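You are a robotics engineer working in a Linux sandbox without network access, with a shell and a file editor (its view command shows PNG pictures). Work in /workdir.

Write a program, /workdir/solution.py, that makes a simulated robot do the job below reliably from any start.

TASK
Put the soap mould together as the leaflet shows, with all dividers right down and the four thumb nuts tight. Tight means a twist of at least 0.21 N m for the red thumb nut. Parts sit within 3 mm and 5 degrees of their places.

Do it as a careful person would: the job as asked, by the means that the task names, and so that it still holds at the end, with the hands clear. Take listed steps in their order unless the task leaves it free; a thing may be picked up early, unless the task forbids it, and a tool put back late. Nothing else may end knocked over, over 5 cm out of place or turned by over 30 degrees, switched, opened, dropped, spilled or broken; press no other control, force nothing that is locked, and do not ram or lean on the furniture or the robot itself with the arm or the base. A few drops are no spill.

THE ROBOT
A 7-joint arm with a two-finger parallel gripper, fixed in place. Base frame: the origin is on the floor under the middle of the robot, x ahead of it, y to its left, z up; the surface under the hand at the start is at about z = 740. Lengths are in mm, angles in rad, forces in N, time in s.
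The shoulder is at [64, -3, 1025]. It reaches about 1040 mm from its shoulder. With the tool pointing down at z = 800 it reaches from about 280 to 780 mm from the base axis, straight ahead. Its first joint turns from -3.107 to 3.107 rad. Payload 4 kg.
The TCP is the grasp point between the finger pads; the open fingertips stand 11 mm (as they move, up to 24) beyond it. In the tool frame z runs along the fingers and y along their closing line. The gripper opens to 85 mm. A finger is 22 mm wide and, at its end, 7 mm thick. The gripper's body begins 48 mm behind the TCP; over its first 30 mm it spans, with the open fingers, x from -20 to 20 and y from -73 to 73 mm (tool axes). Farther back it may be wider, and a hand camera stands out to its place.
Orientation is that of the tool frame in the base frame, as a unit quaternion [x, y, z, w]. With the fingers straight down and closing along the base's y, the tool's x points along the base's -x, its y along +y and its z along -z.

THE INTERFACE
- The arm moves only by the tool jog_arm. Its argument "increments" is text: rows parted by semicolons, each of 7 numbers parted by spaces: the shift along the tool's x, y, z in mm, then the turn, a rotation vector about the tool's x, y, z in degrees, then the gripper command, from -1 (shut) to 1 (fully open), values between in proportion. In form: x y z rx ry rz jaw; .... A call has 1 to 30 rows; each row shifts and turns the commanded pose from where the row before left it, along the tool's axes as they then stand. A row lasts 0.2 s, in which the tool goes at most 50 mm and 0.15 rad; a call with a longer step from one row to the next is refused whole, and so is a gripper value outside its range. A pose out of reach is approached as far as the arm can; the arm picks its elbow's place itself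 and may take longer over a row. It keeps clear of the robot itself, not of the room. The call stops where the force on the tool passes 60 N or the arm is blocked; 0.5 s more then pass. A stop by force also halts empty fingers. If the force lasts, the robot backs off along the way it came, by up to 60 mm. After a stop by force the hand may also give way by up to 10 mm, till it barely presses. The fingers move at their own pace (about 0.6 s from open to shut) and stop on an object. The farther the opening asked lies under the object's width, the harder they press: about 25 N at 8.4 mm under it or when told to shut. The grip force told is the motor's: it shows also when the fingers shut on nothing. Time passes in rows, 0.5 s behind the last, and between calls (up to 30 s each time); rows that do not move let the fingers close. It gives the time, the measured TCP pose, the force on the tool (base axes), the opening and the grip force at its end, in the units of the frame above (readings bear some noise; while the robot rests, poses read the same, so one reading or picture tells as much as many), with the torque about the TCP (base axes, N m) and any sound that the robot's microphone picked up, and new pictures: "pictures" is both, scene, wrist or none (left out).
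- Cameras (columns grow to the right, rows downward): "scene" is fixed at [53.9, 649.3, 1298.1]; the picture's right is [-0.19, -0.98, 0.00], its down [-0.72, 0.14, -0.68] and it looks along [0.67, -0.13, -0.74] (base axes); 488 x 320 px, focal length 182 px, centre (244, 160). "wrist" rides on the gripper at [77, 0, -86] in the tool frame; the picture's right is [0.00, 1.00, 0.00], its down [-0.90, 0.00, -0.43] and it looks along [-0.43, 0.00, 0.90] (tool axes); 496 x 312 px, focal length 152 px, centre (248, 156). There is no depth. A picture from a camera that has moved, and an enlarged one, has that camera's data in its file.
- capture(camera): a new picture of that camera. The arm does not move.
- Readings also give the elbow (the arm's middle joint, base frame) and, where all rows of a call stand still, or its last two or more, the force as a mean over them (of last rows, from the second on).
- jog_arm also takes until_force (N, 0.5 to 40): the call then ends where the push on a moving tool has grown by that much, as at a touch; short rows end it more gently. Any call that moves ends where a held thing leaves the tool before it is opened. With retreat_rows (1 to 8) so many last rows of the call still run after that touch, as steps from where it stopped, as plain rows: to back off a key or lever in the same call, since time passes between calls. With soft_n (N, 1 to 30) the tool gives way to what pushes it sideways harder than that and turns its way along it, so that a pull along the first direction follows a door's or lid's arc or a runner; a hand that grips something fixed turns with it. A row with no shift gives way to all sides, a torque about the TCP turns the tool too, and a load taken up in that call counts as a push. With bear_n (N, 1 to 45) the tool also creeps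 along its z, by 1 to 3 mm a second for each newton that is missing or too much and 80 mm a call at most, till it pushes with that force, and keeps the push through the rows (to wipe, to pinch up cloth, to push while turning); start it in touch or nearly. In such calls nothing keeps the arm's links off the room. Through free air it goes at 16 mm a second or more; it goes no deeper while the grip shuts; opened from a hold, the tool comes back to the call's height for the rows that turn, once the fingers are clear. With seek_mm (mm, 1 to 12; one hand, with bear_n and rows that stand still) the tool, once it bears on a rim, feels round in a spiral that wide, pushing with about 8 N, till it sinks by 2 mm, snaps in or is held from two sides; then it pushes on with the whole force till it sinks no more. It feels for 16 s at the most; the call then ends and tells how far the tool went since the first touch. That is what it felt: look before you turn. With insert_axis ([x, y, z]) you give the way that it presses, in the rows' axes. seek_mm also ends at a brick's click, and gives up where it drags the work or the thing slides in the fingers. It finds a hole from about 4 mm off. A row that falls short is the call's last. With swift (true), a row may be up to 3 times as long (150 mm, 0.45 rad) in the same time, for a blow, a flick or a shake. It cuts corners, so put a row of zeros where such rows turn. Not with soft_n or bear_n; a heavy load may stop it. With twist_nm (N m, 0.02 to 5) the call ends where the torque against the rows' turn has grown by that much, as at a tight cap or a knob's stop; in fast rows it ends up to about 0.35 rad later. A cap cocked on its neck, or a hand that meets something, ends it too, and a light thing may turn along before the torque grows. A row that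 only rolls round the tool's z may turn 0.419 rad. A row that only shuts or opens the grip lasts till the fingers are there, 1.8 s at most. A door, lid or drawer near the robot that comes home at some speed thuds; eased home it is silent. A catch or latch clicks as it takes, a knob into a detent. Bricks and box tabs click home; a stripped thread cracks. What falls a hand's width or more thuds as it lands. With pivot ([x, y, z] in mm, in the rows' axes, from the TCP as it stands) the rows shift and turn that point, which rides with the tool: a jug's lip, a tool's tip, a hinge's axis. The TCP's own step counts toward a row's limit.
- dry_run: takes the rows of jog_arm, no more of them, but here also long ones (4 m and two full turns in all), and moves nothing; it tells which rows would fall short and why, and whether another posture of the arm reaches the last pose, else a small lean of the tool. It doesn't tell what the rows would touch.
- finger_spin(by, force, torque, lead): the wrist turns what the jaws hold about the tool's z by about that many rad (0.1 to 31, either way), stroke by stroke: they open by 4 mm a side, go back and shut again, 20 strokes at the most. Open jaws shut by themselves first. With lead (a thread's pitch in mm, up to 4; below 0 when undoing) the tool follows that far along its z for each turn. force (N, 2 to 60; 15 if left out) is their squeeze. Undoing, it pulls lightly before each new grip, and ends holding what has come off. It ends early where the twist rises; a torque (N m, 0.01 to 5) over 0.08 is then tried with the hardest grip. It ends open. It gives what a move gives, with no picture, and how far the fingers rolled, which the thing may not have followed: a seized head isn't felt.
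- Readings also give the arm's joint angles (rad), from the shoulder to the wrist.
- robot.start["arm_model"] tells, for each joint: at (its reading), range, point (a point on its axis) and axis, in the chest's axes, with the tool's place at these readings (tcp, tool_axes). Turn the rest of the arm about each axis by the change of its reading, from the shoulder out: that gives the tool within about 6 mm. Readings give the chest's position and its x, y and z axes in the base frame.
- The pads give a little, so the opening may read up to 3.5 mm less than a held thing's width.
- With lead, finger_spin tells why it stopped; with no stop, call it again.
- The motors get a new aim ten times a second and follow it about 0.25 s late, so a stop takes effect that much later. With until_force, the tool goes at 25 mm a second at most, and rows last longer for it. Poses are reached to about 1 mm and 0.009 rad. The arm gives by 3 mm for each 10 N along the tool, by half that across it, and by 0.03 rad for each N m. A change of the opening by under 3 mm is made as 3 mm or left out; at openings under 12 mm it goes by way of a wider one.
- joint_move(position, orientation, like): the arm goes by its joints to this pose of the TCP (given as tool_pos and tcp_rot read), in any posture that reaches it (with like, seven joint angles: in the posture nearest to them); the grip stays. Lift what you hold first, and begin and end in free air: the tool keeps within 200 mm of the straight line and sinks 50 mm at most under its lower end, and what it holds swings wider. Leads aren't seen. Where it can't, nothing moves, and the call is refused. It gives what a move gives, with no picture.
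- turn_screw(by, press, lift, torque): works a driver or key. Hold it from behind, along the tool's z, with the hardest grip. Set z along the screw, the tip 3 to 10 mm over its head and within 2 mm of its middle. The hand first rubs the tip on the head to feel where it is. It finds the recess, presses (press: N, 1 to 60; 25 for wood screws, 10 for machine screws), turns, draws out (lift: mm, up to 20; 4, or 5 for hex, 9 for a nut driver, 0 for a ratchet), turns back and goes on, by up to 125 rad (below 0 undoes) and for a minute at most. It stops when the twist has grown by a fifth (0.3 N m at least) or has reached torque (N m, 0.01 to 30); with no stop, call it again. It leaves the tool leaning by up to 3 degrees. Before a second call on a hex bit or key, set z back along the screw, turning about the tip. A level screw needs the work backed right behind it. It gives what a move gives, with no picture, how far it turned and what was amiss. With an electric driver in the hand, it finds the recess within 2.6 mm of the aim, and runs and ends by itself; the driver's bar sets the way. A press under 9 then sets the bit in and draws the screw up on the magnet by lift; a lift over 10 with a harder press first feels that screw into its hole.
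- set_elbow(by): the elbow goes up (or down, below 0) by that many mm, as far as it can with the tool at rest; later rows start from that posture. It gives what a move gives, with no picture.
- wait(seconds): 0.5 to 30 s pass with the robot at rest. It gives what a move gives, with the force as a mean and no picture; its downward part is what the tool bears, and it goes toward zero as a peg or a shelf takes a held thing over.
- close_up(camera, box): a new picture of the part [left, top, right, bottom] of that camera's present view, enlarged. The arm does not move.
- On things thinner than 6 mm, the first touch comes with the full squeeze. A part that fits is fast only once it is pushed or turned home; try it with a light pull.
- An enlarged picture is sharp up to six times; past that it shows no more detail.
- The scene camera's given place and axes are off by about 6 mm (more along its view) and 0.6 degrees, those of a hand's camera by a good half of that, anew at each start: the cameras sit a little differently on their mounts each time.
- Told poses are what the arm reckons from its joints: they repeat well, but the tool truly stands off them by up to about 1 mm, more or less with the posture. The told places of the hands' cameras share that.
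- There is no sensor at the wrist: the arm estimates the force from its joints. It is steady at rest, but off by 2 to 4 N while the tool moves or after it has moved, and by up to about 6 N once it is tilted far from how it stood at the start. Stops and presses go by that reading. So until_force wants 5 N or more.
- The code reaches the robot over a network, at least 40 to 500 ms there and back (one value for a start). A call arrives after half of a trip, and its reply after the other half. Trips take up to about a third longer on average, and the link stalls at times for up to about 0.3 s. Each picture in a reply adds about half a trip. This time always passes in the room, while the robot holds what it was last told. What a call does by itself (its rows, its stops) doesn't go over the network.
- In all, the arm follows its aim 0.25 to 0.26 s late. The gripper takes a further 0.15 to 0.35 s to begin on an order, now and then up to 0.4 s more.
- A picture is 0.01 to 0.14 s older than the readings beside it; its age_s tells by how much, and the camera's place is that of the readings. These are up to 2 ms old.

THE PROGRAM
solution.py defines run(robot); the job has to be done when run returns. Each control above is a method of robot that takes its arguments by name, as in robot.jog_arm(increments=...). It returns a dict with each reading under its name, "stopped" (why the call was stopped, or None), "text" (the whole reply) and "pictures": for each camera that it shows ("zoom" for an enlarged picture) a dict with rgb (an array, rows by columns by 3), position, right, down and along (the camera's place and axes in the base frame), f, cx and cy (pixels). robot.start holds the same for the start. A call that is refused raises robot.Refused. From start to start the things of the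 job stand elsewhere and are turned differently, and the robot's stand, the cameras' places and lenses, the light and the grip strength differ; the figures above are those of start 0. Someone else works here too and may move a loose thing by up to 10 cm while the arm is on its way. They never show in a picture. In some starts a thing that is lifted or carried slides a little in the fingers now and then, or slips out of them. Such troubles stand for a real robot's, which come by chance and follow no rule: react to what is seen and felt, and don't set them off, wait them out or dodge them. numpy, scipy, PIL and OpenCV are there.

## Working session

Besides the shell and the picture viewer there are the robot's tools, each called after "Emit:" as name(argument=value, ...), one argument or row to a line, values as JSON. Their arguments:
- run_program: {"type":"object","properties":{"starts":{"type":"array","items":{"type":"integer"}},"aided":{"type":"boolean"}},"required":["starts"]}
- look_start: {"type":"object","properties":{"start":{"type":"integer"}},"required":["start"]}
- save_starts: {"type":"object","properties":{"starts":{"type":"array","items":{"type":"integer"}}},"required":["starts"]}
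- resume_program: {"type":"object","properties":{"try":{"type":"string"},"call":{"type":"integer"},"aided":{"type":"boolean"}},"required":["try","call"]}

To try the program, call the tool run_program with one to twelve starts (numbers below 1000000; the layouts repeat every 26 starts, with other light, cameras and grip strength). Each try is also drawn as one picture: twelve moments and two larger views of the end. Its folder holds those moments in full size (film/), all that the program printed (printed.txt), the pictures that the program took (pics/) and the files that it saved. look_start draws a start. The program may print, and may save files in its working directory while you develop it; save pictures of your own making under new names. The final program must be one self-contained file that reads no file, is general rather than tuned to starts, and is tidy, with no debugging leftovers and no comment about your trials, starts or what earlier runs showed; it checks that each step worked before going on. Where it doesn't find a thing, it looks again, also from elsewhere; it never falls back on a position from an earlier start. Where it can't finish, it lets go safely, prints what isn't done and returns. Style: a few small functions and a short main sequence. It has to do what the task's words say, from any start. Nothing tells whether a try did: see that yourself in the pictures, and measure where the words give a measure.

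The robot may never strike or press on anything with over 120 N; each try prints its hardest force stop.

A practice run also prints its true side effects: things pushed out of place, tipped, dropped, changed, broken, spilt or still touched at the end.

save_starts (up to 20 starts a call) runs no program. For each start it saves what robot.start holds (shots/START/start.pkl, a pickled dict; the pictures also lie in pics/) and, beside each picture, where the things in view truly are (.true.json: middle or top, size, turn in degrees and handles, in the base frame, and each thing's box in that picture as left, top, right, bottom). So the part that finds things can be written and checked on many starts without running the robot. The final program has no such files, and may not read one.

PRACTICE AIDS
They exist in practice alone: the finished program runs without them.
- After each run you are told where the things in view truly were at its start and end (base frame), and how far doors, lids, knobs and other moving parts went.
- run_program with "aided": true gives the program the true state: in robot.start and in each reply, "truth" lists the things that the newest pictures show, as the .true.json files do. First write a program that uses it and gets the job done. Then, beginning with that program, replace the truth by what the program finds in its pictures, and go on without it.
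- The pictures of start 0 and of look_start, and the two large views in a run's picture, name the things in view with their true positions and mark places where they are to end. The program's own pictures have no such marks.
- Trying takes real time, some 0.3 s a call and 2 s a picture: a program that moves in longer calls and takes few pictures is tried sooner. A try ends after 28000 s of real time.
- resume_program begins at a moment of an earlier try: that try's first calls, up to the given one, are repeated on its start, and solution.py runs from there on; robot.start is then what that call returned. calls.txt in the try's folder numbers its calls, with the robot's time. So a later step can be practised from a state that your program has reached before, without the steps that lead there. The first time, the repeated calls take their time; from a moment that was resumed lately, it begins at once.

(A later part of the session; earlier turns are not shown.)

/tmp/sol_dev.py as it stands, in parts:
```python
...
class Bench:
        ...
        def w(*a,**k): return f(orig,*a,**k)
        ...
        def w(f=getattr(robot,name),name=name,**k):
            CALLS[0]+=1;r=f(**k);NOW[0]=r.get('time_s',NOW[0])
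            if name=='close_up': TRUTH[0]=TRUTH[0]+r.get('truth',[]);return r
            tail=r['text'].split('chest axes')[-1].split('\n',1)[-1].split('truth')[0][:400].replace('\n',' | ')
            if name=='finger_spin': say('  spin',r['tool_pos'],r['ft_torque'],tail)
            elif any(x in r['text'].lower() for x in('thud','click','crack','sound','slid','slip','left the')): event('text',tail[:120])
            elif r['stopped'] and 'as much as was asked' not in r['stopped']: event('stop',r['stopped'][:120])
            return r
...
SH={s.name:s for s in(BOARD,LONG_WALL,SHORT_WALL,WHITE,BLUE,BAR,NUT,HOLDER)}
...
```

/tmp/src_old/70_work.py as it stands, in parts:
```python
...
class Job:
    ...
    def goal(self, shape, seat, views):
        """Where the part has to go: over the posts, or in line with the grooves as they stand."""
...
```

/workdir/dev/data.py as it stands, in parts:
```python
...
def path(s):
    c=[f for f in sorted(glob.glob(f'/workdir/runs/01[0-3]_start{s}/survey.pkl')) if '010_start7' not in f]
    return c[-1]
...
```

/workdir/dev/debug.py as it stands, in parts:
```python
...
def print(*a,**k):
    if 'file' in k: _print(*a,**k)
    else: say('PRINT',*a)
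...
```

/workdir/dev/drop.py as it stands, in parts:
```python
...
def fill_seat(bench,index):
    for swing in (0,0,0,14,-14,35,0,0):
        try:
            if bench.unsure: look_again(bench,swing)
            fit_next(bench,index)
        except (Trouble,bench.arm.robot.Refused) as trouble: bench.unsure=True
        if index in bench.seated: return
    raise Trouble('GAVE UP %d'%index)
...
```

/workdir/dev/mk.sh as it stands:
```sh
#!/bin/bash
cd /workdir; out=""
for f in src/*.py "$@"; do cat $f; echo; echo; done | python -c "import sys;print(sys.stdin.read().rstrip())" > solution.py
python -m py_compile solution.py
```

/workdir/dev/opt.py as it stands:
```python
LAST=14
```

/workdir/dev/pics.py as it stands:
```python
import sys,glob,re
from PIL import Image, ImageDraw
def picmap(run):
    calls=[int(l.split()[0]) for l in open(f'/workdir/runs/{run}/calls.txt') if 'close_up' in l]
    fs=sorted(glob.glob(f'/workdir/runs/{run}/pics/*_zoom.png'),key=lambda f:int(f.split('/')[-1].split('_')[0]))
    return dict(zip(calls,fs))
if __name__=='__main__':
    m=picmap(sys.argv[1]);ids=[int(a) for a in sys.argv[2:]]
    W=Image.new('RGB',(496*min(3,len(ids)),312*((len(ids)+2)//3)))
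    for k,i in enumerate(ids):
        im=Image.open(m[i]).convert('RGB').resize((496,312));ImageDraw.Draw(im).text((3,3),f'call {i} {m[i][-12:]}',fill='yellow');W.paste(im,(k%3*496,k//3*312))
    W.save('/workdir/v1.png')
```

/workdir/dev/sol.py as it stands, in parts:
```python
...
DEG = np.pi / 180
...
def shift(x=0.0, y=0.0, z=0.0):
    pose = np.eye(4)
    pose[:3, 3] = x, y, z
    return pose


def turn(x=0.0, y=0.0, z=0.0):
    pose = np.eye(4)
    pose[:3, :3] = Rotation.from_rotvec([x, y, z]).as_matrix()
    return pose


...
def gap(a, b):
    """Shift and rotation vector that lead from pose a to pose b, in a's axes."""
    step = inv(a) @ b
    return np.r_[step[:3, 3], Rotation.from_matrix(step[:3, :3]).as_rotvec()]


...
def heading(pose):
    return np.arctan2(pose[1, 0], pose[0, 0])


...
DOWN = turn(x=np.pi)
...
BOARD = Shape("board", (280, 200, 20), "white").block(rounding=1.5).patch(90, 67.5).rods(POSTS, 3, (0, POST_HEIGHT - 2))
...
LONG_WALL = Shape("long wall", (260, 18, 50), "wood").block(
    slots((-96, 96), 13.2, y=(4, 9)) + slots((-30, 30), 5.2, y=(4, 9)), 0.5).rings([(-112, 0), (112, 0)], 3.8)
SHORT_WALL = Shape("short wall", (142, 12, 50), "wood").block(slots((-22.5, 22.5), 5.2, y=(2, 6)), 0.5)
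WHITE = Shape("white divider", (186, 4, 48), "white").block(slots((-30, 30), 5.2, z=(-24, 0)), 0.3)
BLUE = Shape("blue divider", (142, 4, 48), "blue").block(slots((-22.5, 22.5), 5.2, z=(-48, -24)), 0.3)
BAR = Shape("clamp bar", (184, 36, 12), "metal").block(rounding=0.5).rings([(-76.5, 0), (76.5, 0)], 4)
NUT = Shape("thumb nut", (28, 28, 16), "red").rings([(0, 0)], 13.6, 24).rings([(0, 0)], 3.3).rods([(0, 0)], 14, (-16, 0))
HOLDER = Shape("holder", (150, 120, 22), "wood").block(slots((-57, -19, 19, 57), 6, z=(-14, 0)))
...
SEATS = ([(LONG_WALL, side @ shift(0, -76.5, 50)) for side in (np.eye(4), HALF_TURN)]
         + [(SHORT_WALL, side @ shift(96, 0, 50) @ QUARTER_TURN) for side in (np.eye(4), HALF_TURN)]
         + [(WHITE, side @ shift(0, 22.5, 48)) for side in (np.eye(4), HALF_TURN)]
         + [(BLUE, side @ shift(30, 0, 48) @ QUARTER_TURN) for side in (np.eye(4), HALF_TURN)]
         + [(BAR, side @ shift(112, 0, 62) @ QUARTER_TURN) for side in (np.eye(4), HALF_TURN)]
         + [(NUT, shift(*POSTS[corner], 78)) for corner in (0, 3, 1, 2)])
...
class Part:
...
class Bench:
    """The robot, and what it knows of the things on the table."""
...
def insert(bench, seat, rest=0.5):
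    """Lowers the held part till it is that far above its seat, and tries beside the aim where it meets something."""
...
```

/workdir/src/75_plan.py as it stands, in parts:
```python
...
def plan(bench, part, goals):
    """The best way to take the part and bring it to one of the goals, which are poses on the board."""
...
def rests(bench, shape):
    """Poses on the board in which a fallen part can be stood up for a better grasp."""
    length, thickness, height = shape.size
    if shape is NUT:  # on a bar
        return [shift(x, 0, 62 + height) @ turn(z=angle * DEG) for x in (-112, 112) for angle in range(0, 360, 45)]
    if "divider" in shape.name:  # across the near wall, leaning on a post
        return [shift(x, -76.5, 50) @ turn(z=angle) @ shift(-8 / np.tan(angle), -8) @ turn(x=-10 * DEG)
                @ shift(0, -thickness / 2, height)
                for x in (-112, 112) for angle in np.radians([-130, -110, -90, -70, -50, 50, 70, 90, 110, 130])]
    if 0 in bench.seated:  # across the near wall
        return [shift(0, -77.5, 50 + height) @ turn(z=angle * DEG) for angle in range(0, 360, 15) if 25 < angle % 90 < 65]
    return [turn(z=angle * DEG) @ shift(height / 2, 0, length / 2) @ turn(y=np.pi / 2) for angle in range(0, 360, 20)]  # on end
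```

```bash
cd /workdir; sed -i 's|shift(-8 / np.tan(angle), -8)|shift(8.5 / np.tan(angle), -8.5)|' src/75_plan.py; dev/mk.sh; cp solution.py dev/sol.py; cat > dev/p1.py <<'EOF'
import sys,pickle,glob,time,types;sys.path.insert(0,'/workdir/dev')
import sol;from sol import *
np.set_printoptions(suppress=True,linewidth=200,precision=2)
U=np.array([1,1,1,DEG,DEG,DEG]);SH={s.name:s for s in(BOARD,LONG_WALL,SHORT_WALL,WHITE,BLUE,BAR,NUT,HOLDER)}
def load(run,index):
    for f in glob.glob(f'/workdir/runs/{run}/state*.pkl'):
        d=pickle.load(open(f,'rb'))
        if d['index']==index: break
    b=Bench(types.SimpleNamespace(start=d['start']));mk=lambda L:[Part(SH[n],p) for n,p in L]
    b.board.pose=d['board'];b.holders=mk(d['holders']);b.loose=mk(d['loose']);b.seated={k:mk([v])[0] for k,v in d['seated'].items()};return b
if __name__=='__main__':
  for run in ['033_start59','033_start100','033_start101','033_start113']:
    for index in (1,4,6):
        b=load(run,index);shape,seat=SEATS[index];p=[q for q in b.loose if q.shape is shape][0]
        for yaw in (0,60,120):
            p.pose=b.board.pose@shift(0,-190,-20+shape.size[1]/2)@turn(z=yaw*DEG)@turn(x=np.pi/2)@shift(z=shape.size[2]/2);b.loose=[p]
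            if yaw: p.pose=b.board.pose@shift(260,-70,-20+shape.size[1]/2)@turn(z=yaw*DEG)@turn(x=np.pi/2)@shift(z=shape.size[2]/2);b.holders=[]
            t=time.time();w=plan(b,p,rests(b,shape));t=time.time()-t
            if w.pose is None: print(run,index,yaw,'none');continue
            g=(gap(w.pose@DOWN,w.tool)/U).round();p.pose=b.board.pose@w.goal;w2=plan(b,p,[seat])
            print(run,index,yaw,'%.1f'%w.cost,g,w.goal[:3,3].round(),round(heading(w.goal)/DEG),'then %.1f'%w2.cost,w2.width,'%.0fs'%t)
EOF
python dev/p1.py
```

```text
033_start59 1 0 5.3 [ 30. -13.  25. -90.  -0.  -0.] [  0. -78. 100.] -120 then 0.0 18.0 1s
033_start59 1 60 5.3 [ 30. -13.  25. -90.   0.   0.] [  0. -78. 100.] -120 then 0.0 18.0 2s
033_start59 1 120 5.3 [ 30. -13.  25. -90.  -0.   0.] [  0. -78. 100.] -120 then 0.0 18.0 3s
033_start59 4 0 5.8 [ -30.   20.   24.    0.  127. -127.] [-109.  -74.   98.] 70 then 1.2 4.0 1s
033_start59 4 60 5.6 [ -30.   20.   24.    0.  127. -127.] [-109.  -74.   98.] 70 then 1.2 4.0 2s
033_start59 4 120 5.6 [30. 20. 24. 90.  0.  0.] [118. -72.  98.] 50 then 1.2 4.0 2s
033_start59 6 0 5.9 [ -30.   20.   24.    0.  127. -127.] [-109.  -74.   98.] 70 then 2.3 4.0 1s
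033_start59 6 60 5.6 [ -30.   20.   24.    0.  127. -127.] [-109.  -74.   98.] 70 then 2.3 4.0 2s
033_start59 6 120 5.6 [ -30.   20.   24.    0.  127. -127.] [-109.  -74.   98.] 70 then 2.3 4.0 2s
033_start100 1 0 5.3 [ -30.  -13.   25.   -0. -127. -127.] [  0. -78. 100.] 120 then 0.0 18.0 1s
033_start100 1 60 5.3 [ -30.  -13.   25.   -0. -127. -127.] [  0. -78. 100.] 120 then 0.0 18.0 2s
033_start100 1 120 5.3 [ -30.  -13.   25.   -0. -127. -127.] [  0. -78. 100.] 120 then 0.0 18.0 2s
033_start100 4 0 5.7 [ -30.   20.   24.    0.  127. -127.] [118. -72.  98.] 50 then 1.2 4.0 1s
033_start100 4 60 5.7 [  30.   20.   24.    0.  127. -127.] [118. -72.  98.] 50 then 1.2 4.0 2s
033_start100 4 120 5.7 [30. 20. 24. 90. -0.  0.] [118. -72.  98.] 50 then 1.2 4.0 0s
033_start100 6 0 5.7 [-30.  20.  24.  90.  -0.   0.] [-109.  -74.   98.] 70 then 2.3 4.0 1s
033_start100 6 60 5.6 [ -30.   20.   24.    0.  127. -127.] [-109.  -74.   98.] 70 then 2.3 4.0 1s
033_start100 6 120 5.6 [30. 20. 24. 90. -0.  0.] [115. -74.  98.] 70 then 2.3 4.0 0s
033_start101 1 0 5.3 [  30.  -13.   25.   -0. -127. -127.] [  0. -78. 100.] -135 then 0.0 18.0 1s
033_start101 1 60 5.3 [  30.  -13.   25.   -0. -127. -127.] [  0. -78. 100.] -135 then 0.0 18.0 2s
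033_start101 1 120 5.3 [  30.  -13.   25.   -0. -127. -127.] [  0. -78. 100.] -135 then 0.0 18.0 2s
033_start101 4 0 5.7 [30. 20. 24. 90.  0. -0.] [-118.  -72.   98.] -50 then 1.2 4.0 1s
033_start101 4 60 5.8 [  30.   20.   24.    0.  127. -127.] [-118.  -72.   98.] -50 then 1.2 4.0 2s
033_start101 4 120 5.8 [30. 20. 24. 90.  0.  0.] [-118.  -72.   98.] -50 then 1.2 4.0 2s
033_start101 6 0 5.7 [30. 20. 24. 90. -0.  0.] [-118.  -72.   98.] -50 then 3.6 4.0 1s
033_start101 6 60 5.8 [  30.   20.   24.    0.  127. -127.] [-118.  -72.   98.] -50 then 3.6 4.0 1s
033_start101 6 120 5.8 [30. 20. 24. 90. -0. -0.] [-118.  -72.   98.] -50 then 3.6 4.0 1s
033_start113 1 0 5.3 [ 30. -13.  25. -90.   0.  -0.] [  0. -78. 100.] -120 then 0.0 18.0 1s
033_start113 1 60 5.3 [ 30. -13.  25. -90.   0.  -0.] [  0. -78. 100.] -120 then 0.0 18.0 2s
033_start113 1 120 5.3 [ 30. -13.  25. -90.  -0.   0.] [  0. -78. 100.] -120 then 0.0 18.0 2s
033_start113 4 0 5.6 [ -30.   20.   24.    0.  127. -127.] [-106.  -72.   98.] 50 then 1.2 4.0 1s
033_start113 4 60 5.4 [  30.   20.   24.    0.  127. -127.] [118. -72.  98.] 50 then 1.2 4.0 2s
033_start113 4 120 5.3 [  30.   20.   24.    0.  127. -127.] [118. -72.  98.] 50 then 1.2 4.0 2s
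033_start113 6 0 5.6 [ -30.   20.   24.    0.  127. -127.] [-109.  -74.   98.] 70 then 2.3 4.0 1s
033_start113 6 60 5.3 [ -30.   20.   24.    0.  127. -127.] [-109.  -74.   98.] 70 then 2.3 4.0 2s
033_start113 6 120 5.3 [  30.   20.   24.    0.  127. -127.] [118. -72.  98.] 50 then 3.6 4.0 1s
```

```bash
cd /workdir; sed -i 's/            fit_next(bench,index)$/            bench.unsure=False;fit_next(bench,index)/' dev/drop.py; echo 'KINDS=[(0,1),(4,5),(6,7)];SHARE=1;ROWS=(3,12);LAST=8;SEED=1' > dev/opt.py; dev/mk.sh dev/debug.py dev/drop.py dev/opt.py
```

```text
(no output)
```

Emit:
run_program(
  starts=[30,35,15,28,14,20,9],
  aided=true,
)

```text
start 30: the program ran to its end; ended at 1145 s after 807 calls; force stops 0; side effects: none; picture: runs/034_start30/film.png
truly, at the start (base frame, mm): soap mould board middle [531.0, -180.0, 788.0], turned -94.0 degrees; long mould wall middle [597.0, 190.0, 765.0], turned -85.0 degrees; short mould wall middle [483.0, 78.0, 765.0], turned -89.0 degrees; long mould wall middle [544.0, 200.0, 765.0], turned -90.0 degrees; short mould wall middle [426.0, 109.0, 765.0], turned -88.0 degrees; white divider middle [565.0, -449.0, 772.0], turned -87.0 degrees; blue divider middle [489.0, -453.0, 772.0], turned -87.0 degrees; clamp bar middle [344.0, 134.0, 746.0], turned -112.0 degrees; white divider middle [603.0, -447.0, 772.0], turned -87.0 degrees; blue divider middle [527.0, -451.0, 772.0], turned -87.0 degrees; clamp bar middle [381.0, -495.0, 746.0], turned -114.0 degrees; red thumb nut middle [326.0, -47.0, 748.0], turned 7.0 degrees; red thumb nut middle [302.0, -261.0, 748.0], turned -167.0 degrees; red thumb nut middle [347.0, -166.0, 748.0], turned 75.0 degrees; red thumb nut middle [359.0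, -310.0, 748.0], turned -111.0 degrees; divider holder middle [546.0, -450.0, 751.0], turned -87.0 degrees
truly, at the end (base frame, mm): soap mould board middle [531.0, -180.0, 788.0], turned -94.0 degrees; long mould wall middle [455.0, -173.0, 785.0], turned 85.0 degrees; short mould wall middle [523.0, -275.0, 785.0], turned 175.0 degrees; long mould wall middle [608.0, -186.0, 785.0], turned -94.0 degrees; short mould wall middle [539.0, -84.0, 785.0], turned -5.0 degrees; white divider middle [509.0, -178.0, 784.0], turned 85.0 degrees; blue divider middle [529.0, -210.0, 784.0], turned -5.0 degrees; clamp bar middle [344.0, 134.0, 746.0], turned -112.0 degrees; white divider middle [553.0, -182.0, 784.0], turned -95.0 degrees; blue divider middle [533.0, -150.0, 784.0], turned -5.0 degrees; clamp bar middle [381.0, -495.0, 746.0], turned -114.0 degrees; red thumb nut middle [326.0, -47.0, 748.0], turned 7.0 degrees; red thumb nut middle [302.0, -261.0, 748.0], turned -167.0 degrees; red thumb nut middle [347.0, -166.0, 748.0], turned 75.0 degrees; red thumb nut middle [358.0, -309.0, 748.0], turned -111.0 degrees; divider holder middle [545.0, -450.0, 751.0], turned -87.0 degrees
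seated [0, 1, 2, 3, 4, 5, 6, 7] sim 1145.2 real 899

start 35: the program ran to its end; ended at 1596 s after 860 calls; force stops 0; side effects: none; picture: runs/034_start35/film.png
truly, at the start (base frame, mm): soap mould board middle [458.0, 480.0, 788.0], turned -45.0 degrees; long mould wall middle [285.0, 756.0, 765.0], turned -47.0 degrees; short mould wall middle [233.0, 613.0, 765.0], turned -39.0 degrees; long mould wall middle [224.0, 728.0, 765.0], turned -51.0 degrees; short mould wall middle [187.0, 552.0, 765.0], turned -47.0 degrees; white divider middle [711.0, 280.0, 772.0], turned -37.0 degrees; blue divider middle [666.0, 220.0, 772.0], turned -37.0 degrees; clamp bar middle [148.0, 505.0, 746.0], turned 134.0 degrees; white divider middle [734.0, 311.0, 772.0], turned -37.0 degrees; blue divider middle [688.0, 250.0, 772.0], turned -37.0 degrees; clamp bar middle [508.0, 127.0, 746.0], turned 176.0 degrees; red thumb nut middle [241.0, 344.0, 748.0], turned 59.0 degrees; red thumb nut middle [324.0, 333.0, 748.0], turned -62.0 degrees; red thumb nut middle [298.0, 265.0, 748.0], turned -20.0 degrees; red thumb nut middle [366.0, 228.0, 748.0], turned 138.0 degrees
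truly, at the end (base frame, mm): soap mould board middle [458.0, 480.0, 788.0], turned -45.0 degrees; long mould wall middle [404.0, 426.0, 785.0], turned 135.0 degrees; short mould wall middle [391.0, 549.0, 785.0], turned 45.0 degrees; long mould wall middle [513.0, 534.0, 785.0], turned -45.0 degrees; short mould wall middle [527.0, 412.0, 785.0], turned -135.0 degrees; white divider middle [443.0, 464.0, 784.0], turned -45.0 degrees; blue divider middle [480.0, 459.0, 784.0], turned 45.0 degrees; clamp bar middle [148.0, 505.0, 746.0], turned 134.0 degrees; white divider middle [475.0, 496.0, 784.0], turned -45.0 degrees; blue divider middle [438.0, 502.0, 784.0], turned 45.0 degrees; clamp bar middle [508.0, 127.0, 746.0], turned 176.0 degrees; red thumb nut middle [241.0, 344.0, 748.0], turned 59.0 degrees; red thumb nut middle [324.0, 333.0, 748.0], turned -62.0 degrees; red thumb nut middle [298.0, 265.0, 748.0], turned -20.0 degrees; red thumb nut middle [366.0, 228.0, 748.0], turned 138.0 degrees
seated [0, 1, 2, 3, 4, 5, 6, 7] sim 1595.8 real 1210

start 15: the program ran to its end; ended at 1110 s after 746 calls; force stops 0; side effects: none; picture: runs/034_start15/film.png
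truly, at the start (base frame, mm): soap mould board middle [513.0, 302.0, 788.0], turned -38.0 degrees; long mould wall middle [334.0, 571.0, 765.0], turned -50.0 degrees; short mould wall middle [310.0, 441.0, 765.0], turned -46.0 degrees; long mould wall middle [229.0, 594.0, 765.0], turned -43.0 degrees; short mould wall middle [252.0, 427.0, 765.0], turned -46.0 degrees; white divider middle [785.0, 120.0, 772.0], turned -66.0 degrees; blue divider middle [716.0, 89.0, 772.0], turned -66.0 degrees; clamp bar middle [221.0, 386.0, 746.0], turned -40.0 degrees; white divider middle [819.0, 136.0, 772.0], turned -66.0 degrees; blue divider middle [750.0, 105.0, 772.0], turned -66.0 degrees; clamp bar middle [599.0, 20.0, 746.0], turned 177.0 degrees; red thumb nut middle [255.0, 249.0, 748.0], turned 152.0 degrees; red thumb nut middle [339.0, 196.0, 748.0], turned 123.0 degrees; red thumb nut middle [480.0, 121.0, 748.0], turned 60.0 degrees; red thumb nut middle [416.0, 94.0, 748.0], turned -46.0 degrees; divider holder middle [768.0, 112.0, 751.0], turned -66.0 degrees
truly, at the end (base frame, mm): soap mould board middle [513.0, 302.0, 788.0], turned -38.0 degrees; long mould wall middle [466.0, 242.0, 785.0], turned 142.0 degrees; short mould wall middle [439.0, 361.0, 785.0], turned 52.0 degrees; long mould wall middle [561.0, 362.0, 785.0], turned -38.0 degrees; short mould wall middle [589.0, 243.0, 785.0], turned -128.0 degrees; white divider middle [528.0, 320.0, 784.0], turned -38.0 degrees; blue divider middle [491.0, 321.0, 784.0], turned 52.0 degrees; clamp bar middle [221.0, 386.0, 746.0], turned -40.0 degrees; white divider middle [500.0, 285.0, 784.0], turned 142.0 degrees; blue divider middle [537.0, 284.0, 784.0], turned 52.0 degrees; clamp bar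 middle [599.0, 20.0, 746.0], turned 177.0 degrees; red thumb nut middle [255.0, 249.0, 748.0], turned 152.0 degrees; red thumb nut middle [339.0, 196.0, 748.0], turned 123.0 degrees; red thumb nut middle [480.0, 121.0, 748.0], turned 60.0 degrees; red thumb nut middle [416.0, 94.0, 748.0], turned -46.0 degrees
seated [0, 1, 2, 3, 4, 5, 6, 7] sim 1110.3 real 897

start 28: the program ran to its end; ended at 2032 s after 1068 calls; force stops 0; side effects: none; picture: runs/034_start28/film.png
truly, at the start (base frame, mm): soap mould board middle [462.0, 432.0, 788.0], turned -45.0 degrees; long mould wall middle [232.0, 774.0, 765.0], turned -35.0 degrees; short mould wall middle [194.0, 622.0, 765.0], turned -43.0 degrees; long mould wall middle [241.0, 656.0, 765.0], turned -50.0 degrees; short mould wall middle [145.0, 595.0, 765.0], turned -60.0 degrees; white divider middle [726.0, 276.0, 772.0], turned -64.0 degrees; blue divider middle [658.0, 243.0, 772.0], turned -64.0 degrees; clamp bar middle [78.0, 534.0, 746.0], turned -34.0 degrees; white divider middle [760.0, 293.0, 772.0], turned -64.0 degrees; blue divider middle [692.0, 259.0, 772.0], turned -64.0 degrees; clamp bar middle [570.0, 110.0, 746.0], turned -79.0 degrees; red thumb nut middle [292.0, 353.0, 748.0], turned -166.0 degrees; red thumb nut middle [445.0, 251.0, 748.0], turned -139.0 degrees; red thumb nut middle [371.0, 298.0, 748.0], turned 43.0 degrees; red thumb nut middle [406.0, 136.0, 748.0], turned -89.0 degrees; divider holder middle [709.0, 268.0, 751.0], turned -64.0 degrees
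truly, at the end (base frame, mm): soap mould board middle [462.0, 432.0, 788.0], turned -45.0 degrees; long mould wall middle [409.0, 378.0, 785.0], turned 135.0 degrees; short mould wall middle [395.0, 500.0, 785.0], turned 45.0 degrees; long mould wall middle [517.0, 486.0, 785.0], turned 135.0 degrees; short mould wall middle [531.0, 363.0, 785.0], turned 45.0 degrees; white divider middle [479.0, 448.0, 784.0], turned -45.0 degrees; blue divider middle [484.0, 410.0, 784.0], turned 45.0 degrees; clamp bar middle [78.0, 534.0, 746.0], turned -34.0 degrees; white divider middle [447.0, 416.0, 784.0], turned 135.0 degrees; blue divider middle [442.0, 454.0, 784.0], turned -135.0 degrees; clamp bar middle [570.0, 110.0, 746.0], turned -79.0 degrees; red thumb nut middle [288.0, 352.0, 748.0], turned -169.0 degrees; red thumb nut middle [445.0, 251.0, 748.0], turned -139.0 degrees; red thumb nut middle [394.0, 242.0, 748.0], turned 43.0 degrees; red thumb nut middle [406.0, 136.0, 748.0], turned -89.0 degrees
seated [0, 1, 2, 3, 4, 5, 6, 7] sim 2031.8 real 1530

start 14: the program ran to its end; ended at 1714 s after 951 calls; force stops 0; side effects: none; picture: runs/034_start14/film.png
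truly, at the start (base frame, mm): soap mould board middle [524.0, -115.0, 788.0], turned -93.0 degrees; long mould wall middle [680.0, 297.0, 765.0], turned 109.0 degrees; short mould wall middle [507.0, 194.0, 765.0], turned -106.0 degrees; long mould wall middle [581.0, 202.0, 765.0], turned -80.0 degrees; short mould wall middle [433.0, 130.0, 765.0], turned -70.0 degrees; white divider middle [589.0, -410.0, 772.0], turned -108.0 degrees; blue divider middle [516.0, -386.0, 772.0], turned -108.0 degrees; clamp bar middle [347.0, 200.0, 746.0], turned 104.0 degrees; white divider middle [625.0, -421.0, 772.0], turned -108.0 degrees; blue divider middle [552.0, -398.0, 772.0], turned -108.0 degrees; clamp bar middle [336.0, -344.0, 746.0], turned -113.0 degrees; red thumb nut middle [346.0, -15.0, 748.0], turned -113.0 degrees; red thumb nut middle [313.0, -77.0, 748.0], turned 81.0 degrees; red thumb nut middle [378.0, -110.0, 748.0], turned -15.0 degrees; red thumb nut middle [307.0, -141.0, 748.0], turned 7.0 degrees
truly, at the end (base frame, mm): soap mould board middle [524.0, -115.0, 788.0], turned -93.0 degrees; long mould wall middle [448.0, -111.0, 785.0], turned 87.0 degrees; short mould wall middle [519.0, -211.0, 785.0], turned 177.0 degrees; long mould wall middle [601.0, -118.0, 785.0], turned 87.0 degrees; short mould wall middle [529.0, -19.0, 785.0], turned -3.0 degrees; white divider middle [502.0, -113.0, 784.0], turned -93.0 degrees; blue divider middle [522.0, -145.0, 784.0], turned -3.0 degrees; clamp bar middle [347.0, 200.0, 746.0], turned 103.0 degrees; white divider middle [547.0, -116.0, 784.0], turned 87.0 degrees; blue divider middle [526.0, -85.0, 784.0], turned 177.0 degrees; clamp bar middle [336.0, -344.0, 746.0], turned -113.0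 degrees; red thumb nut middle [346.0, -15.0, 748.0], turned -113.0 degrees; red thumb nut middle [313.0, -77.0, 748.0], turned 81.0 degrees; red thumb nut middle [378.0, -110.0, 748.0], turned -15.0 degrees; red thumb nut middle [307.0, -141.0, 748.0], turned 7.0 degrees; divider holder middle [570.0, -404.0, 751.0], turned -108.0 degrees
seated [0, 1, 2, 3, 4, 5, 6, 7] sim 1713.7 real 1272

start 20: the program ran to its end; ended at 1631 s after 1220 calls; force stops 0; side effects: none; picture: runs/034_start20/film.png
truly, at the start (base frame, mm): soap mould board middle [530.0, -210.0, 788.0], turned -93.0 degrees; long mould wall middle [661.0, 126.0, 765.0], turned -102.0 degrees; short mould wall middle [464.0, 98.0, 765.0], turned -86.0 degrees; long mould wall middle [536.0, 194.0, 765.0], turned -88.0 degrees; short mould wall middle [430.0, 80.0, 765.0], turned -90.0 degrees; white divider middle [592.0, -468.0, 772.0], turned -97.0 degrees; blue divider middle [516.0, -459.0, 772.0], turned -97.0 degrees; clamp bar middle [383.0, 68.0, 746.0], turned 94.0 degrees; white divider middle [629.0, -473.0, 772.0], turned -97.0 degrees; blue divider middle [554.0, -463.0, 772.0], turned -97.0 degrees; clamp bar middle [448.0, -495.0, 746.0], turned -87.0 degrees; red thumb nut middle [383.0, -155.0, 748.0], turned 117.0 degrees; red thumb nut middle [303.0, -167.0, 748.0], turned 151.0 degrees; red thumb nut middle [390.0, -229.0, 748.0], turned -75.0 degrees; red thumb nut middle [358.0, -337.0, 748.0], turned -25.0 degrees
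truly, at the end (base frame, mm): soap mould board middle [530.0, -210.0, 788.0], turned -93.0 degrees; long mould wall middle [607.0, -214.0, 785.0], turned -93.0 degrees; short mould wall middle [537.0, -115.0, 785.0], turned -3.0 degrees; long mould wall middle [454.0, -206.0, 785.0], turned 87.0 degrees; short mould wall middle [527.0, -307.0, 785.0], turned 177.0 degrees; white divider middle [554.0, -212.0, 784.0], turned 87.0 degrees; blue divider middle [531.0, -240.0, 784.0], turned -3.0 degrees; clamp bar middle [383.0, 68.0, 746.0], turned 94.0 degrees; white divider middle [510.0, -209.0, 784.0], turned -93.0 degrees; blue divider middle [534.0, -180.0, 784.0], turned -3.0 degrees; clamp bar middle [452.0, -497.0, 746.0], turned -88.0 degrees; red thumb nut middle [380.0, -155.0, 748.0], turned 114.0 degrees; red thumb nut middle [291.0, -180.0, 753.0], turned 160.0 degrees; red thumb nut middle [390.0, -229.0, 748.0], turned -75.0 degrees; red thumb nut middle [358.0, -337.0, 748.0], turned -25.0 degrees
seated [0, 1, 2, 3, 4, 5, 6, 7] sim 1631.4 real 1454

start 9: the program ran to its end; ended at 571 s after 503 calls; force stops 0; side effects: none; picture: runs/034_start9/film.png
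truly, at the start (base frame, mm): soap mould board middle [458.0, 480.0, 788.0], turned -45.0 degrees; long mould wall middle [285.0, 756.0, 765.0], turned -47.0 degrees; short mould wall middle [233.0, 613.0, 765.0], turned -39.0 degrees; long mould wall middle [224.0, 728.0, 765.0], turned -51.0 degrees; short mould wall middle [187.0, 552.0, 765.0], turned -47.0 degrees; white divider middle [711.0, 280.0, 772.0], turned -37.0 degrees; blue divider middle [666.0, 219.0, 772.0], turned -37.0 degrees; clamp bar middle [148.0, 505.0, 746.0], turned 133.0 degrees; white divider middle [734.0, 311.0, 772.0], turned -37.0 degrees; blue divider middle [688.0, 250.0, 772.0], turned -37.0 degrees; clamp bar middle [508.0, 127.0, 746.0], turned 176.0 degrees; red thumb nut middle [241.0, 344.0, 748.0], turned 59.0 degrees; red thumb nut middle [325.0, 333.0, 748.0], turned -62.0 degrees; red thumb nut middle [298.0, 265.0, 748.0], turned -20.0 degrees; red thumb nut middle [366.0, 228.0, 748.0], turned 138.0 degrees
truly, at the end (base frame, mm): soap mould board middle [227.0, 705.0, 795.0], turned 134.0 degrees; long mould wall middle [284.0, 757.0, 788.0], turned -47.0 degrees; short mould wall middle [227.0, 614.0, 746.0], turned -27.0 degrees; long mould wall middle [428.0, 447.0, 749.0], turned -133.0 degrees; short mould wall middle [169.0, 536.0, 753.0], turned -46.0 degrees; white divider middle [711.0, 280.0, 772.0], turned -37.0 degrees; blue divider middle [666.0, 219.0, 772.0], turned -37.0 degrees; clamp bar middle [148.0, 505.0, 746.0], turned 134.0 degrees; white divider middle [734.0, 311.0, 772.0], turned -37.0 degrees; blue divider middle [688.0, 250.0, 772.0], turned -37.0 degrees; clamp bar middle [508.0, 127.0, 746.0], turned 176.0 degrees; red thumb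 nut middle [241.0, 344.0, 748.0], turned 59.0 degrees; red thumb nut middle [325.0, 333.0, 748.0], turned -62.0 degrees; red thumb nut middle [298.0, 265.0, 748.0], turned -20.0 degrees; red thumb nut middle [366.0, 228.0, 748.0], turned 138.0 degrees
seated [] sim 571.1 real 440
```

```bash
cd /workdir; cut -c1-220 runs/034_start9/events.txt | head -12; grep -v "  fit\|truth" runs/034_start9/log.txt | sed -n '14,48p' | cut -c1-190
```

```text
[112] trouble 0 DROPPED at row 11
[182] lost 75 long wall found [(array([260., 622., 762.]), array([0.09, 0.99, 0.06]), array([ 1.1, -0.1, -0.1]))]
[195] lost 79 short wall found [(array([170., 536., 753.]), array([-0.  , -0.97, -0.25]), array([ 1.2, -0.4, -0.4]))]
[257] hold long wall changed [0.7 0.1 1.6] err [ 0.1 -0.  -0. ]
[262] hold long wall changed [ 1.1 -0.2  2. ] err [0.  0.3 0.3]
[268] hold long wall changed [0.5 0.1 2. ] err [0.1 0.1 0.5]
[273] short [-1.9  0.  -2.4 -0.   0.1  0.1] [1.115, 0.934, -0.11, 1.285, 0.606, 1.22, 0.866] lbow: [214.1, 301.1, 1275.0]
joints allow a turn about the tool's z of: [4.887, -2.443]
chest position: [0.2, 0.1, 1024.7]
chest axes: [[1.0, 0.0, -0.0001], [0.0, 1.0, -0.0001], [0.0001, 0.0001, 1.0]]
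[273] hold long wall changed [ 1.6 -0.8  1.6] err [1.  0.4 0.2]
[275] short [ 2.6  0.   2.  -0.1  0.6 -0.5] [1.141, 0.949, -0.094, 1.262, 0.616, 1.257, 0.848] .257, 0.848]
[103 c66]   feel {'force': 8, 'step': 4} False left [-0.26  0.   -0.17] [ 0.1  -0.16  0.14] F [1.5, 1.6, 1.8] w 29.4
[104 c67]   grip 0 18.0 26.3 F [1.2, 1.4, 1.9] J [1.299, 1.424, -0.695, 0.188, 0.689, 1.513, 0.827] pred [0.   1.49 0.9 ]
[112 c73]   grip 0 0.0 19.3 F [0.7, 0.7, -0.3] J [0.915, 0.833, -0.752, 1.248, 0.579, 1.222, 0.115] pred [-0.    1.11  0.5 ]
[112 c73] EVENT trouble 0 DROPPED at row 11
[112 c73] ['fit_next', 'insert', 'bring_over', 'travel', 'go', 'follow', '<genexpr>']
[113 c74]   grip 10.0 9.9 0.0 F [0.8, 0.7, -0.3] J [0.915, 0.833, -0.752, 1.248, 0.579, 1.222, 0.115] pred [-0.    1.11  0.5 ]
[120 c77]   grip 85 84.9 0.1 F [1.6, 0.4, 1.0] J [0.707, 0.293, -0.789, 1.464, 0.216, 1.47, -0.216] pred [-0.01  1.45 -0.01]
[124 c79]   straighten [0.707, 0.293, -0.789, 1.464, 0.216, 1.47, -0.216] [1.244, 0.168, -0.042, 1.531, 0.005, 1.449, -0.209]
[151 c114] SURVEY missing {'long wall': 1, 'short wall': 2}
[182 c138] EVENT lost 75 long wall found [(array([260., 622., 762.]), array([0.09, 0.99, 0.06]), array([ 1.1, -0.1, -0.1]))]
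[195 c144] EVENT lost 79 short wall found [(array([170., 536., 753.]), array([-0.  , -0.97, -0.25]), array([ 1.2, -0.4, -0.4]))]
[195 c144] PART 0 long wall
[195 c144]   plan long wall 1 cost 3.0 w 18.0 open 28 [ -10.    0.    8.  -37.    0. -176.] tilt 24 0.4s
[195 c144]   plan long wall 1 cost 200.0 0.4s
[195 c144]   plan long wall 1 cost 3.0 w 18.0 open 28 [ -10.    0.    8.  -37.    0. -176.] tilt 24 0.4s
[207 c148]   plan long wall 1 cost 3.0 w 18.0 open 28 [ -10.    0.    8.  -37.    0. -176.] tilt 24 0.4s
[209 c149]   grip 28.0 27.9 0.0 F [2.0, 0.4, 0.9] J [1.134, 1.264, 0.201, 0.202, -0.59, 1.496, -1.925] pred [ 0.39  1.49 -1.95]
[214 c151]   feel {'force': 8, 'step': 6} False left [ 0.08 -0.54 -0.27] [-0.05  0.19  0.21] F [3.2, 0.5, 2.1] w 27.9
[216 c154]   feel {'force': 8} False left [ 0.36 -0.34 -0.03] [-0.08  0.19  0.14] F [3.0, 0.5, 1.9] w 27.9
[219 c155]   feel {'force': 8, 'step': 4} False left [ 0.39 -0.37 -0.29] [-0.08  0.19  0.14] F [1.8, -0.8, 1.7] w 27.9
[220 c156]   grip 0 18.0 26.7 F [1.9, -0.4, 2.0] J [1.133, 1.422, 0.18, 0.213, -0.583, 1.377, -1.857] pred [ 0.4   1.36 -1.87]
[232 c165]   HOLD 102 long wall changed [ 0.  0.  0.  0. -0. -0.] true-est [ 0.39 -0.   -0.12] (0, [871.0, 921.0])
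[236 c168]   feel {'force': 6, 'step': 4} False left [0.77 0.19 0.15] [-0.23  0.12  0.02] F [0.4, 2.3, -0.1] w 18.0
[236 c171]   HOLD 104 long wall changed [ 0.  0.  0.  0.  0. -0.] true-est [ 0.14  0.7  -0.34] (0, [845.0, 896.0])
[241 c175]   feel {'force': 6, 'step': 1.3} False left [-0.19 -0.66  0.11] [-0.22  0.12  0.05] F [-0.5, 1.2, 0.2] w 18.0
[243 c176]   feel {'force': 6, 'step': 1.3} False left [ 0.41 -0.16  0.11] [-0.22  0.12  0.05] F [-0.3, 1.3, 1.4] w 18.0
[251 c178]   feel {'force': 6, 'step': 1.3} False left [-0.19  0.14  0.11] [-0.22  0.12  0.05] F [-0.5, -0.1, -0.4] w 18.0
[254 c179]   feel {'force': 6, 'step': 1.3} False left [ 0.31 -0.56 -0.69] [ 0.02 -0.38 -0.22] F [-0.5, -0.3, 0.5] w 18.0
[256 c180]   feel {'force': 6, 'step': 1.3} True left [  0.41  -0.26 -15.29] [ 0.09 -0.27 -0.12] F [-0.2, -0.1, 0.4] w 18.0
[257 c184]   HOLD 106 long wall changed [ 0.7   0.    0.13 -0.01  1.6   0.  ] true-est [ 0.09 -0.03 -0.01] (2, [771.0, 830.0])
[257 c184] EVENT hold long wall changed [0.7 0.1 1.6] err [ 0.1 -0.  -0. ]
[261 c186]   feel {'force': 6, 'step': 1.3} True left [ -0.36   0.3  -16.41] [ 0.02  0.07 -0.03] F [-3.3, -1.4, -2.7] w 18.0
[262 c190]   HOLD 107 long wall changed [ 1.11  0.01 -0.23 -0.01  2.    0.  ] true-est [0.04 0.26 0.28] (2, [772.0, 831.0])
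[262 c190] EVENT hold long wall changed [ 1.1 -0.2  2. ] err [0.  0.3 0.3]
[266 c192]   feel {'force': 6, 'step': 1.3} True left [  0.02  -0.47 -15.67] [ 0.1  -0.19 -0.07] F [-1.2, -1.1, 1.0] w 18.0
```

View /workdir/runs/034_start9/film.png

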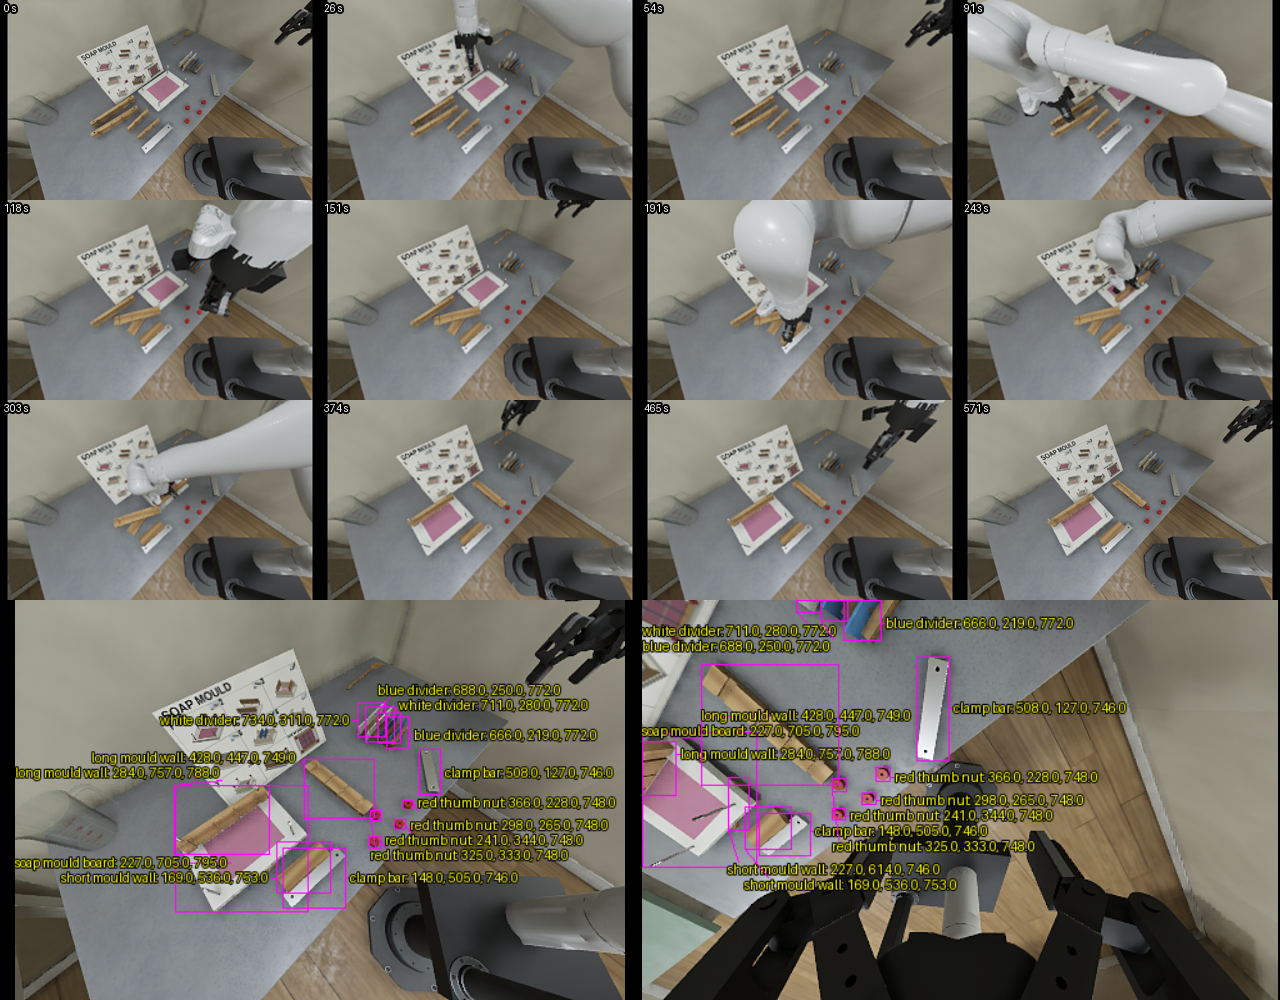

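```bash
cd /workdir; grep close_up runs/034_start9/calls.txt | awk '$1>160 && $1<186 {printf "%s ",$1}'; python dev/pics.py 034_start9 166 167 172 173 182 183 2>&1 | tail -1;  grep -v "  fit\|truth" runs/034_start9/log.txt | sed -n '49,200p' | grep "feel\|trouble\|grip" | cut -c1-150 | head -24
```

```text
163 164 165 166 167 169 170 171 172 173 182 183 184 [272 c198]   feel {'force': 6, 'step': 1.3} True left [  0.34  -1.   -16.02] [ 0.   -0.13 -0.27] F [-1.9, 1.0, -0.4] w 18.0
[277 c204]   feel {'force': 6, 'step': 1.3} True left [ -0.89   1.03 -15.18] [-0.11  0.14 -0.2 ] F [-0.2, 0.2, 1.2] w 18.0
[282 c210]   feel {'force': 6, 'step': 1.3} True left [  0.97  -1.14 -14.96] [ 0.18 -0.29 -0.09] F [-2.1, 0.2, 1.0] w 18.0
[288 c216]   feel {'force': 6, 'step': 1.3} True left [ -1.76   1.31 -15.2 ] [ 0.03 -0.13 -0.01] F [-0.2, -0.8, -0.3] w 18.0
[293 c222]   feel {'force': 6, 'step': 1.3} True left [  1.3   -1.13 -15.17] [-0.22  0.17 -0.09] F [-1.5, 1.5, -0.4] w 18.0
[298 c228]   feel {'force': 6, 'step': 1.3} True left [ -0.38   0.1  -13.74] [ 0.19  0.07 -0.14] F [0.3, 1.1, 0.5] w 18.0
[303 c234]   feel {'force': 6, 'step': 1.3} True left [ -0.46   0.26 -15.04] [0.19 0.16 0.09] F [-2.0, 0.7, -1.0] w 18.0
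[309 c240]   feel {'force': 6, 'step': 1.3} True left [ -0.67   1.75 -13.19] [-0.1   0.08  0.04] F [-5.2, -1.9, -2.2] w 18.0
[310 c244] EVENT trouble 0 the long wall has moved in the fingers
[333 c252]   feel {'force': 6, 'step': 3} True left [-0.92  2.25 -1.91] [ 0.9  -0.49 -0.72] F [3.4, 1.2, 0.2] w 18.0
[335 c253]   grip 28.0 28.5 0.1 F [3.0, 1.5, 1.3] J [1.005, 1.309, 0.054, 0.56, -0.846, 1.222, -1.525] pred [ 0.79  1.21 -1.54]
[339 c255]   grip 38.5 38.4 0.1 F [2.3, 1.2, 0.8] J [0.967, 1.241, 0.051, 0.618, -0.838, 1.251, -1.504] pred [ 0.79  1.24 -1.52]
[349 c258]   grip 85 85.2 0.0 F [2.4, 0.1, -0.8] J [1.143, 0.209, -0.059, 1.48, 0.012, 1.449, -0.012] pred [-0.    1.45 -0.  ]
[381 c296]   grip 95.2 85.2 0.1 F [-0.4, 1.1, 0.3] J [0.288, 0.569, 0.298, 1.002, -0.19, 1.33, 0.112] pred [0.   1.32 0.  ]
[386 c299]   grip 85 85.2 0.1 F [0.9, -1.1, 0.8] J [0.358, 0.211, 0.278, 1.484, -0.058, 1.457, 0.063] pred [ 0.    1.46 -0.  ]
[417 c337]   grip 95.2 85.2 0.2 F [1.0, -1.0, 1.9] J [0.25, 0.583, -0.284, 0.986, 0.18, 1.328, -0.098] pred [-0.    1.32  0.  ]
[422 c340]   grip 85 85.2 0.1 F [1.1, 0.0, 0.1] J [0.152, 0.229, -0.304, 1.464, 0.066, 1.459, -0.063] pred [0.   1.46 0.  ]
[454 c378]   grip 95.2 85.2 0.1 F [-0.4, -0.3, 0.6] J [-0.103, 0.567, 0.003, 0.99, -0.007, 1.325, 0.007] pred [0.   1.32 0.  ]
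[459 c381]   grip 85 85.2 0.0 F [1.5, -0.3, 0.3] J [-0.108, 0.209, -0.007, 1.478, 0.0, 1.452, 0.002] pred [ 0.    1.45 -0.  ]
[492 c419]   grip 95.2 85.2 0.1 F [0.6, -0.4, 0.5] J [0.33, 0.75, -1.061, 0.974, 0.744, 1.464, -0.387] pred [0.   1.32 0.  ]
[497 c422]   grip 85 85.2 0.1 F [2.1, 0.7, 1.1] J [-0.051, 0.457, -1.26, 1.452, 0.435, 1.545, -0.431] pred [-0.    1.45  0.  ]
[532 c460]   grip 95.2 85.2 0.2 F [-1.0, -0.9, 0.7] J [0.143, 0.567, 0.005, 0.99, -0.003, 1.323, 0.009] pred [-0.    1.32  0.  ]
[537 c463]   grip 85 85.2 0.1 F [2.0, 0.8, 0.6] J [0.131, 0.209, -0.012, 1.48, 0.003, 1.45, 0.002] pred [-0.    1.45 -0.  ]
[567 c501]   grip 95.2 85.2 0.0 F [-1.0, -0.7, -0.1] J [0.056, 0.578, -0.178, 0.984, 0.112, 1.33, -0.063] pred [-0.    1.33  0.  ]
```

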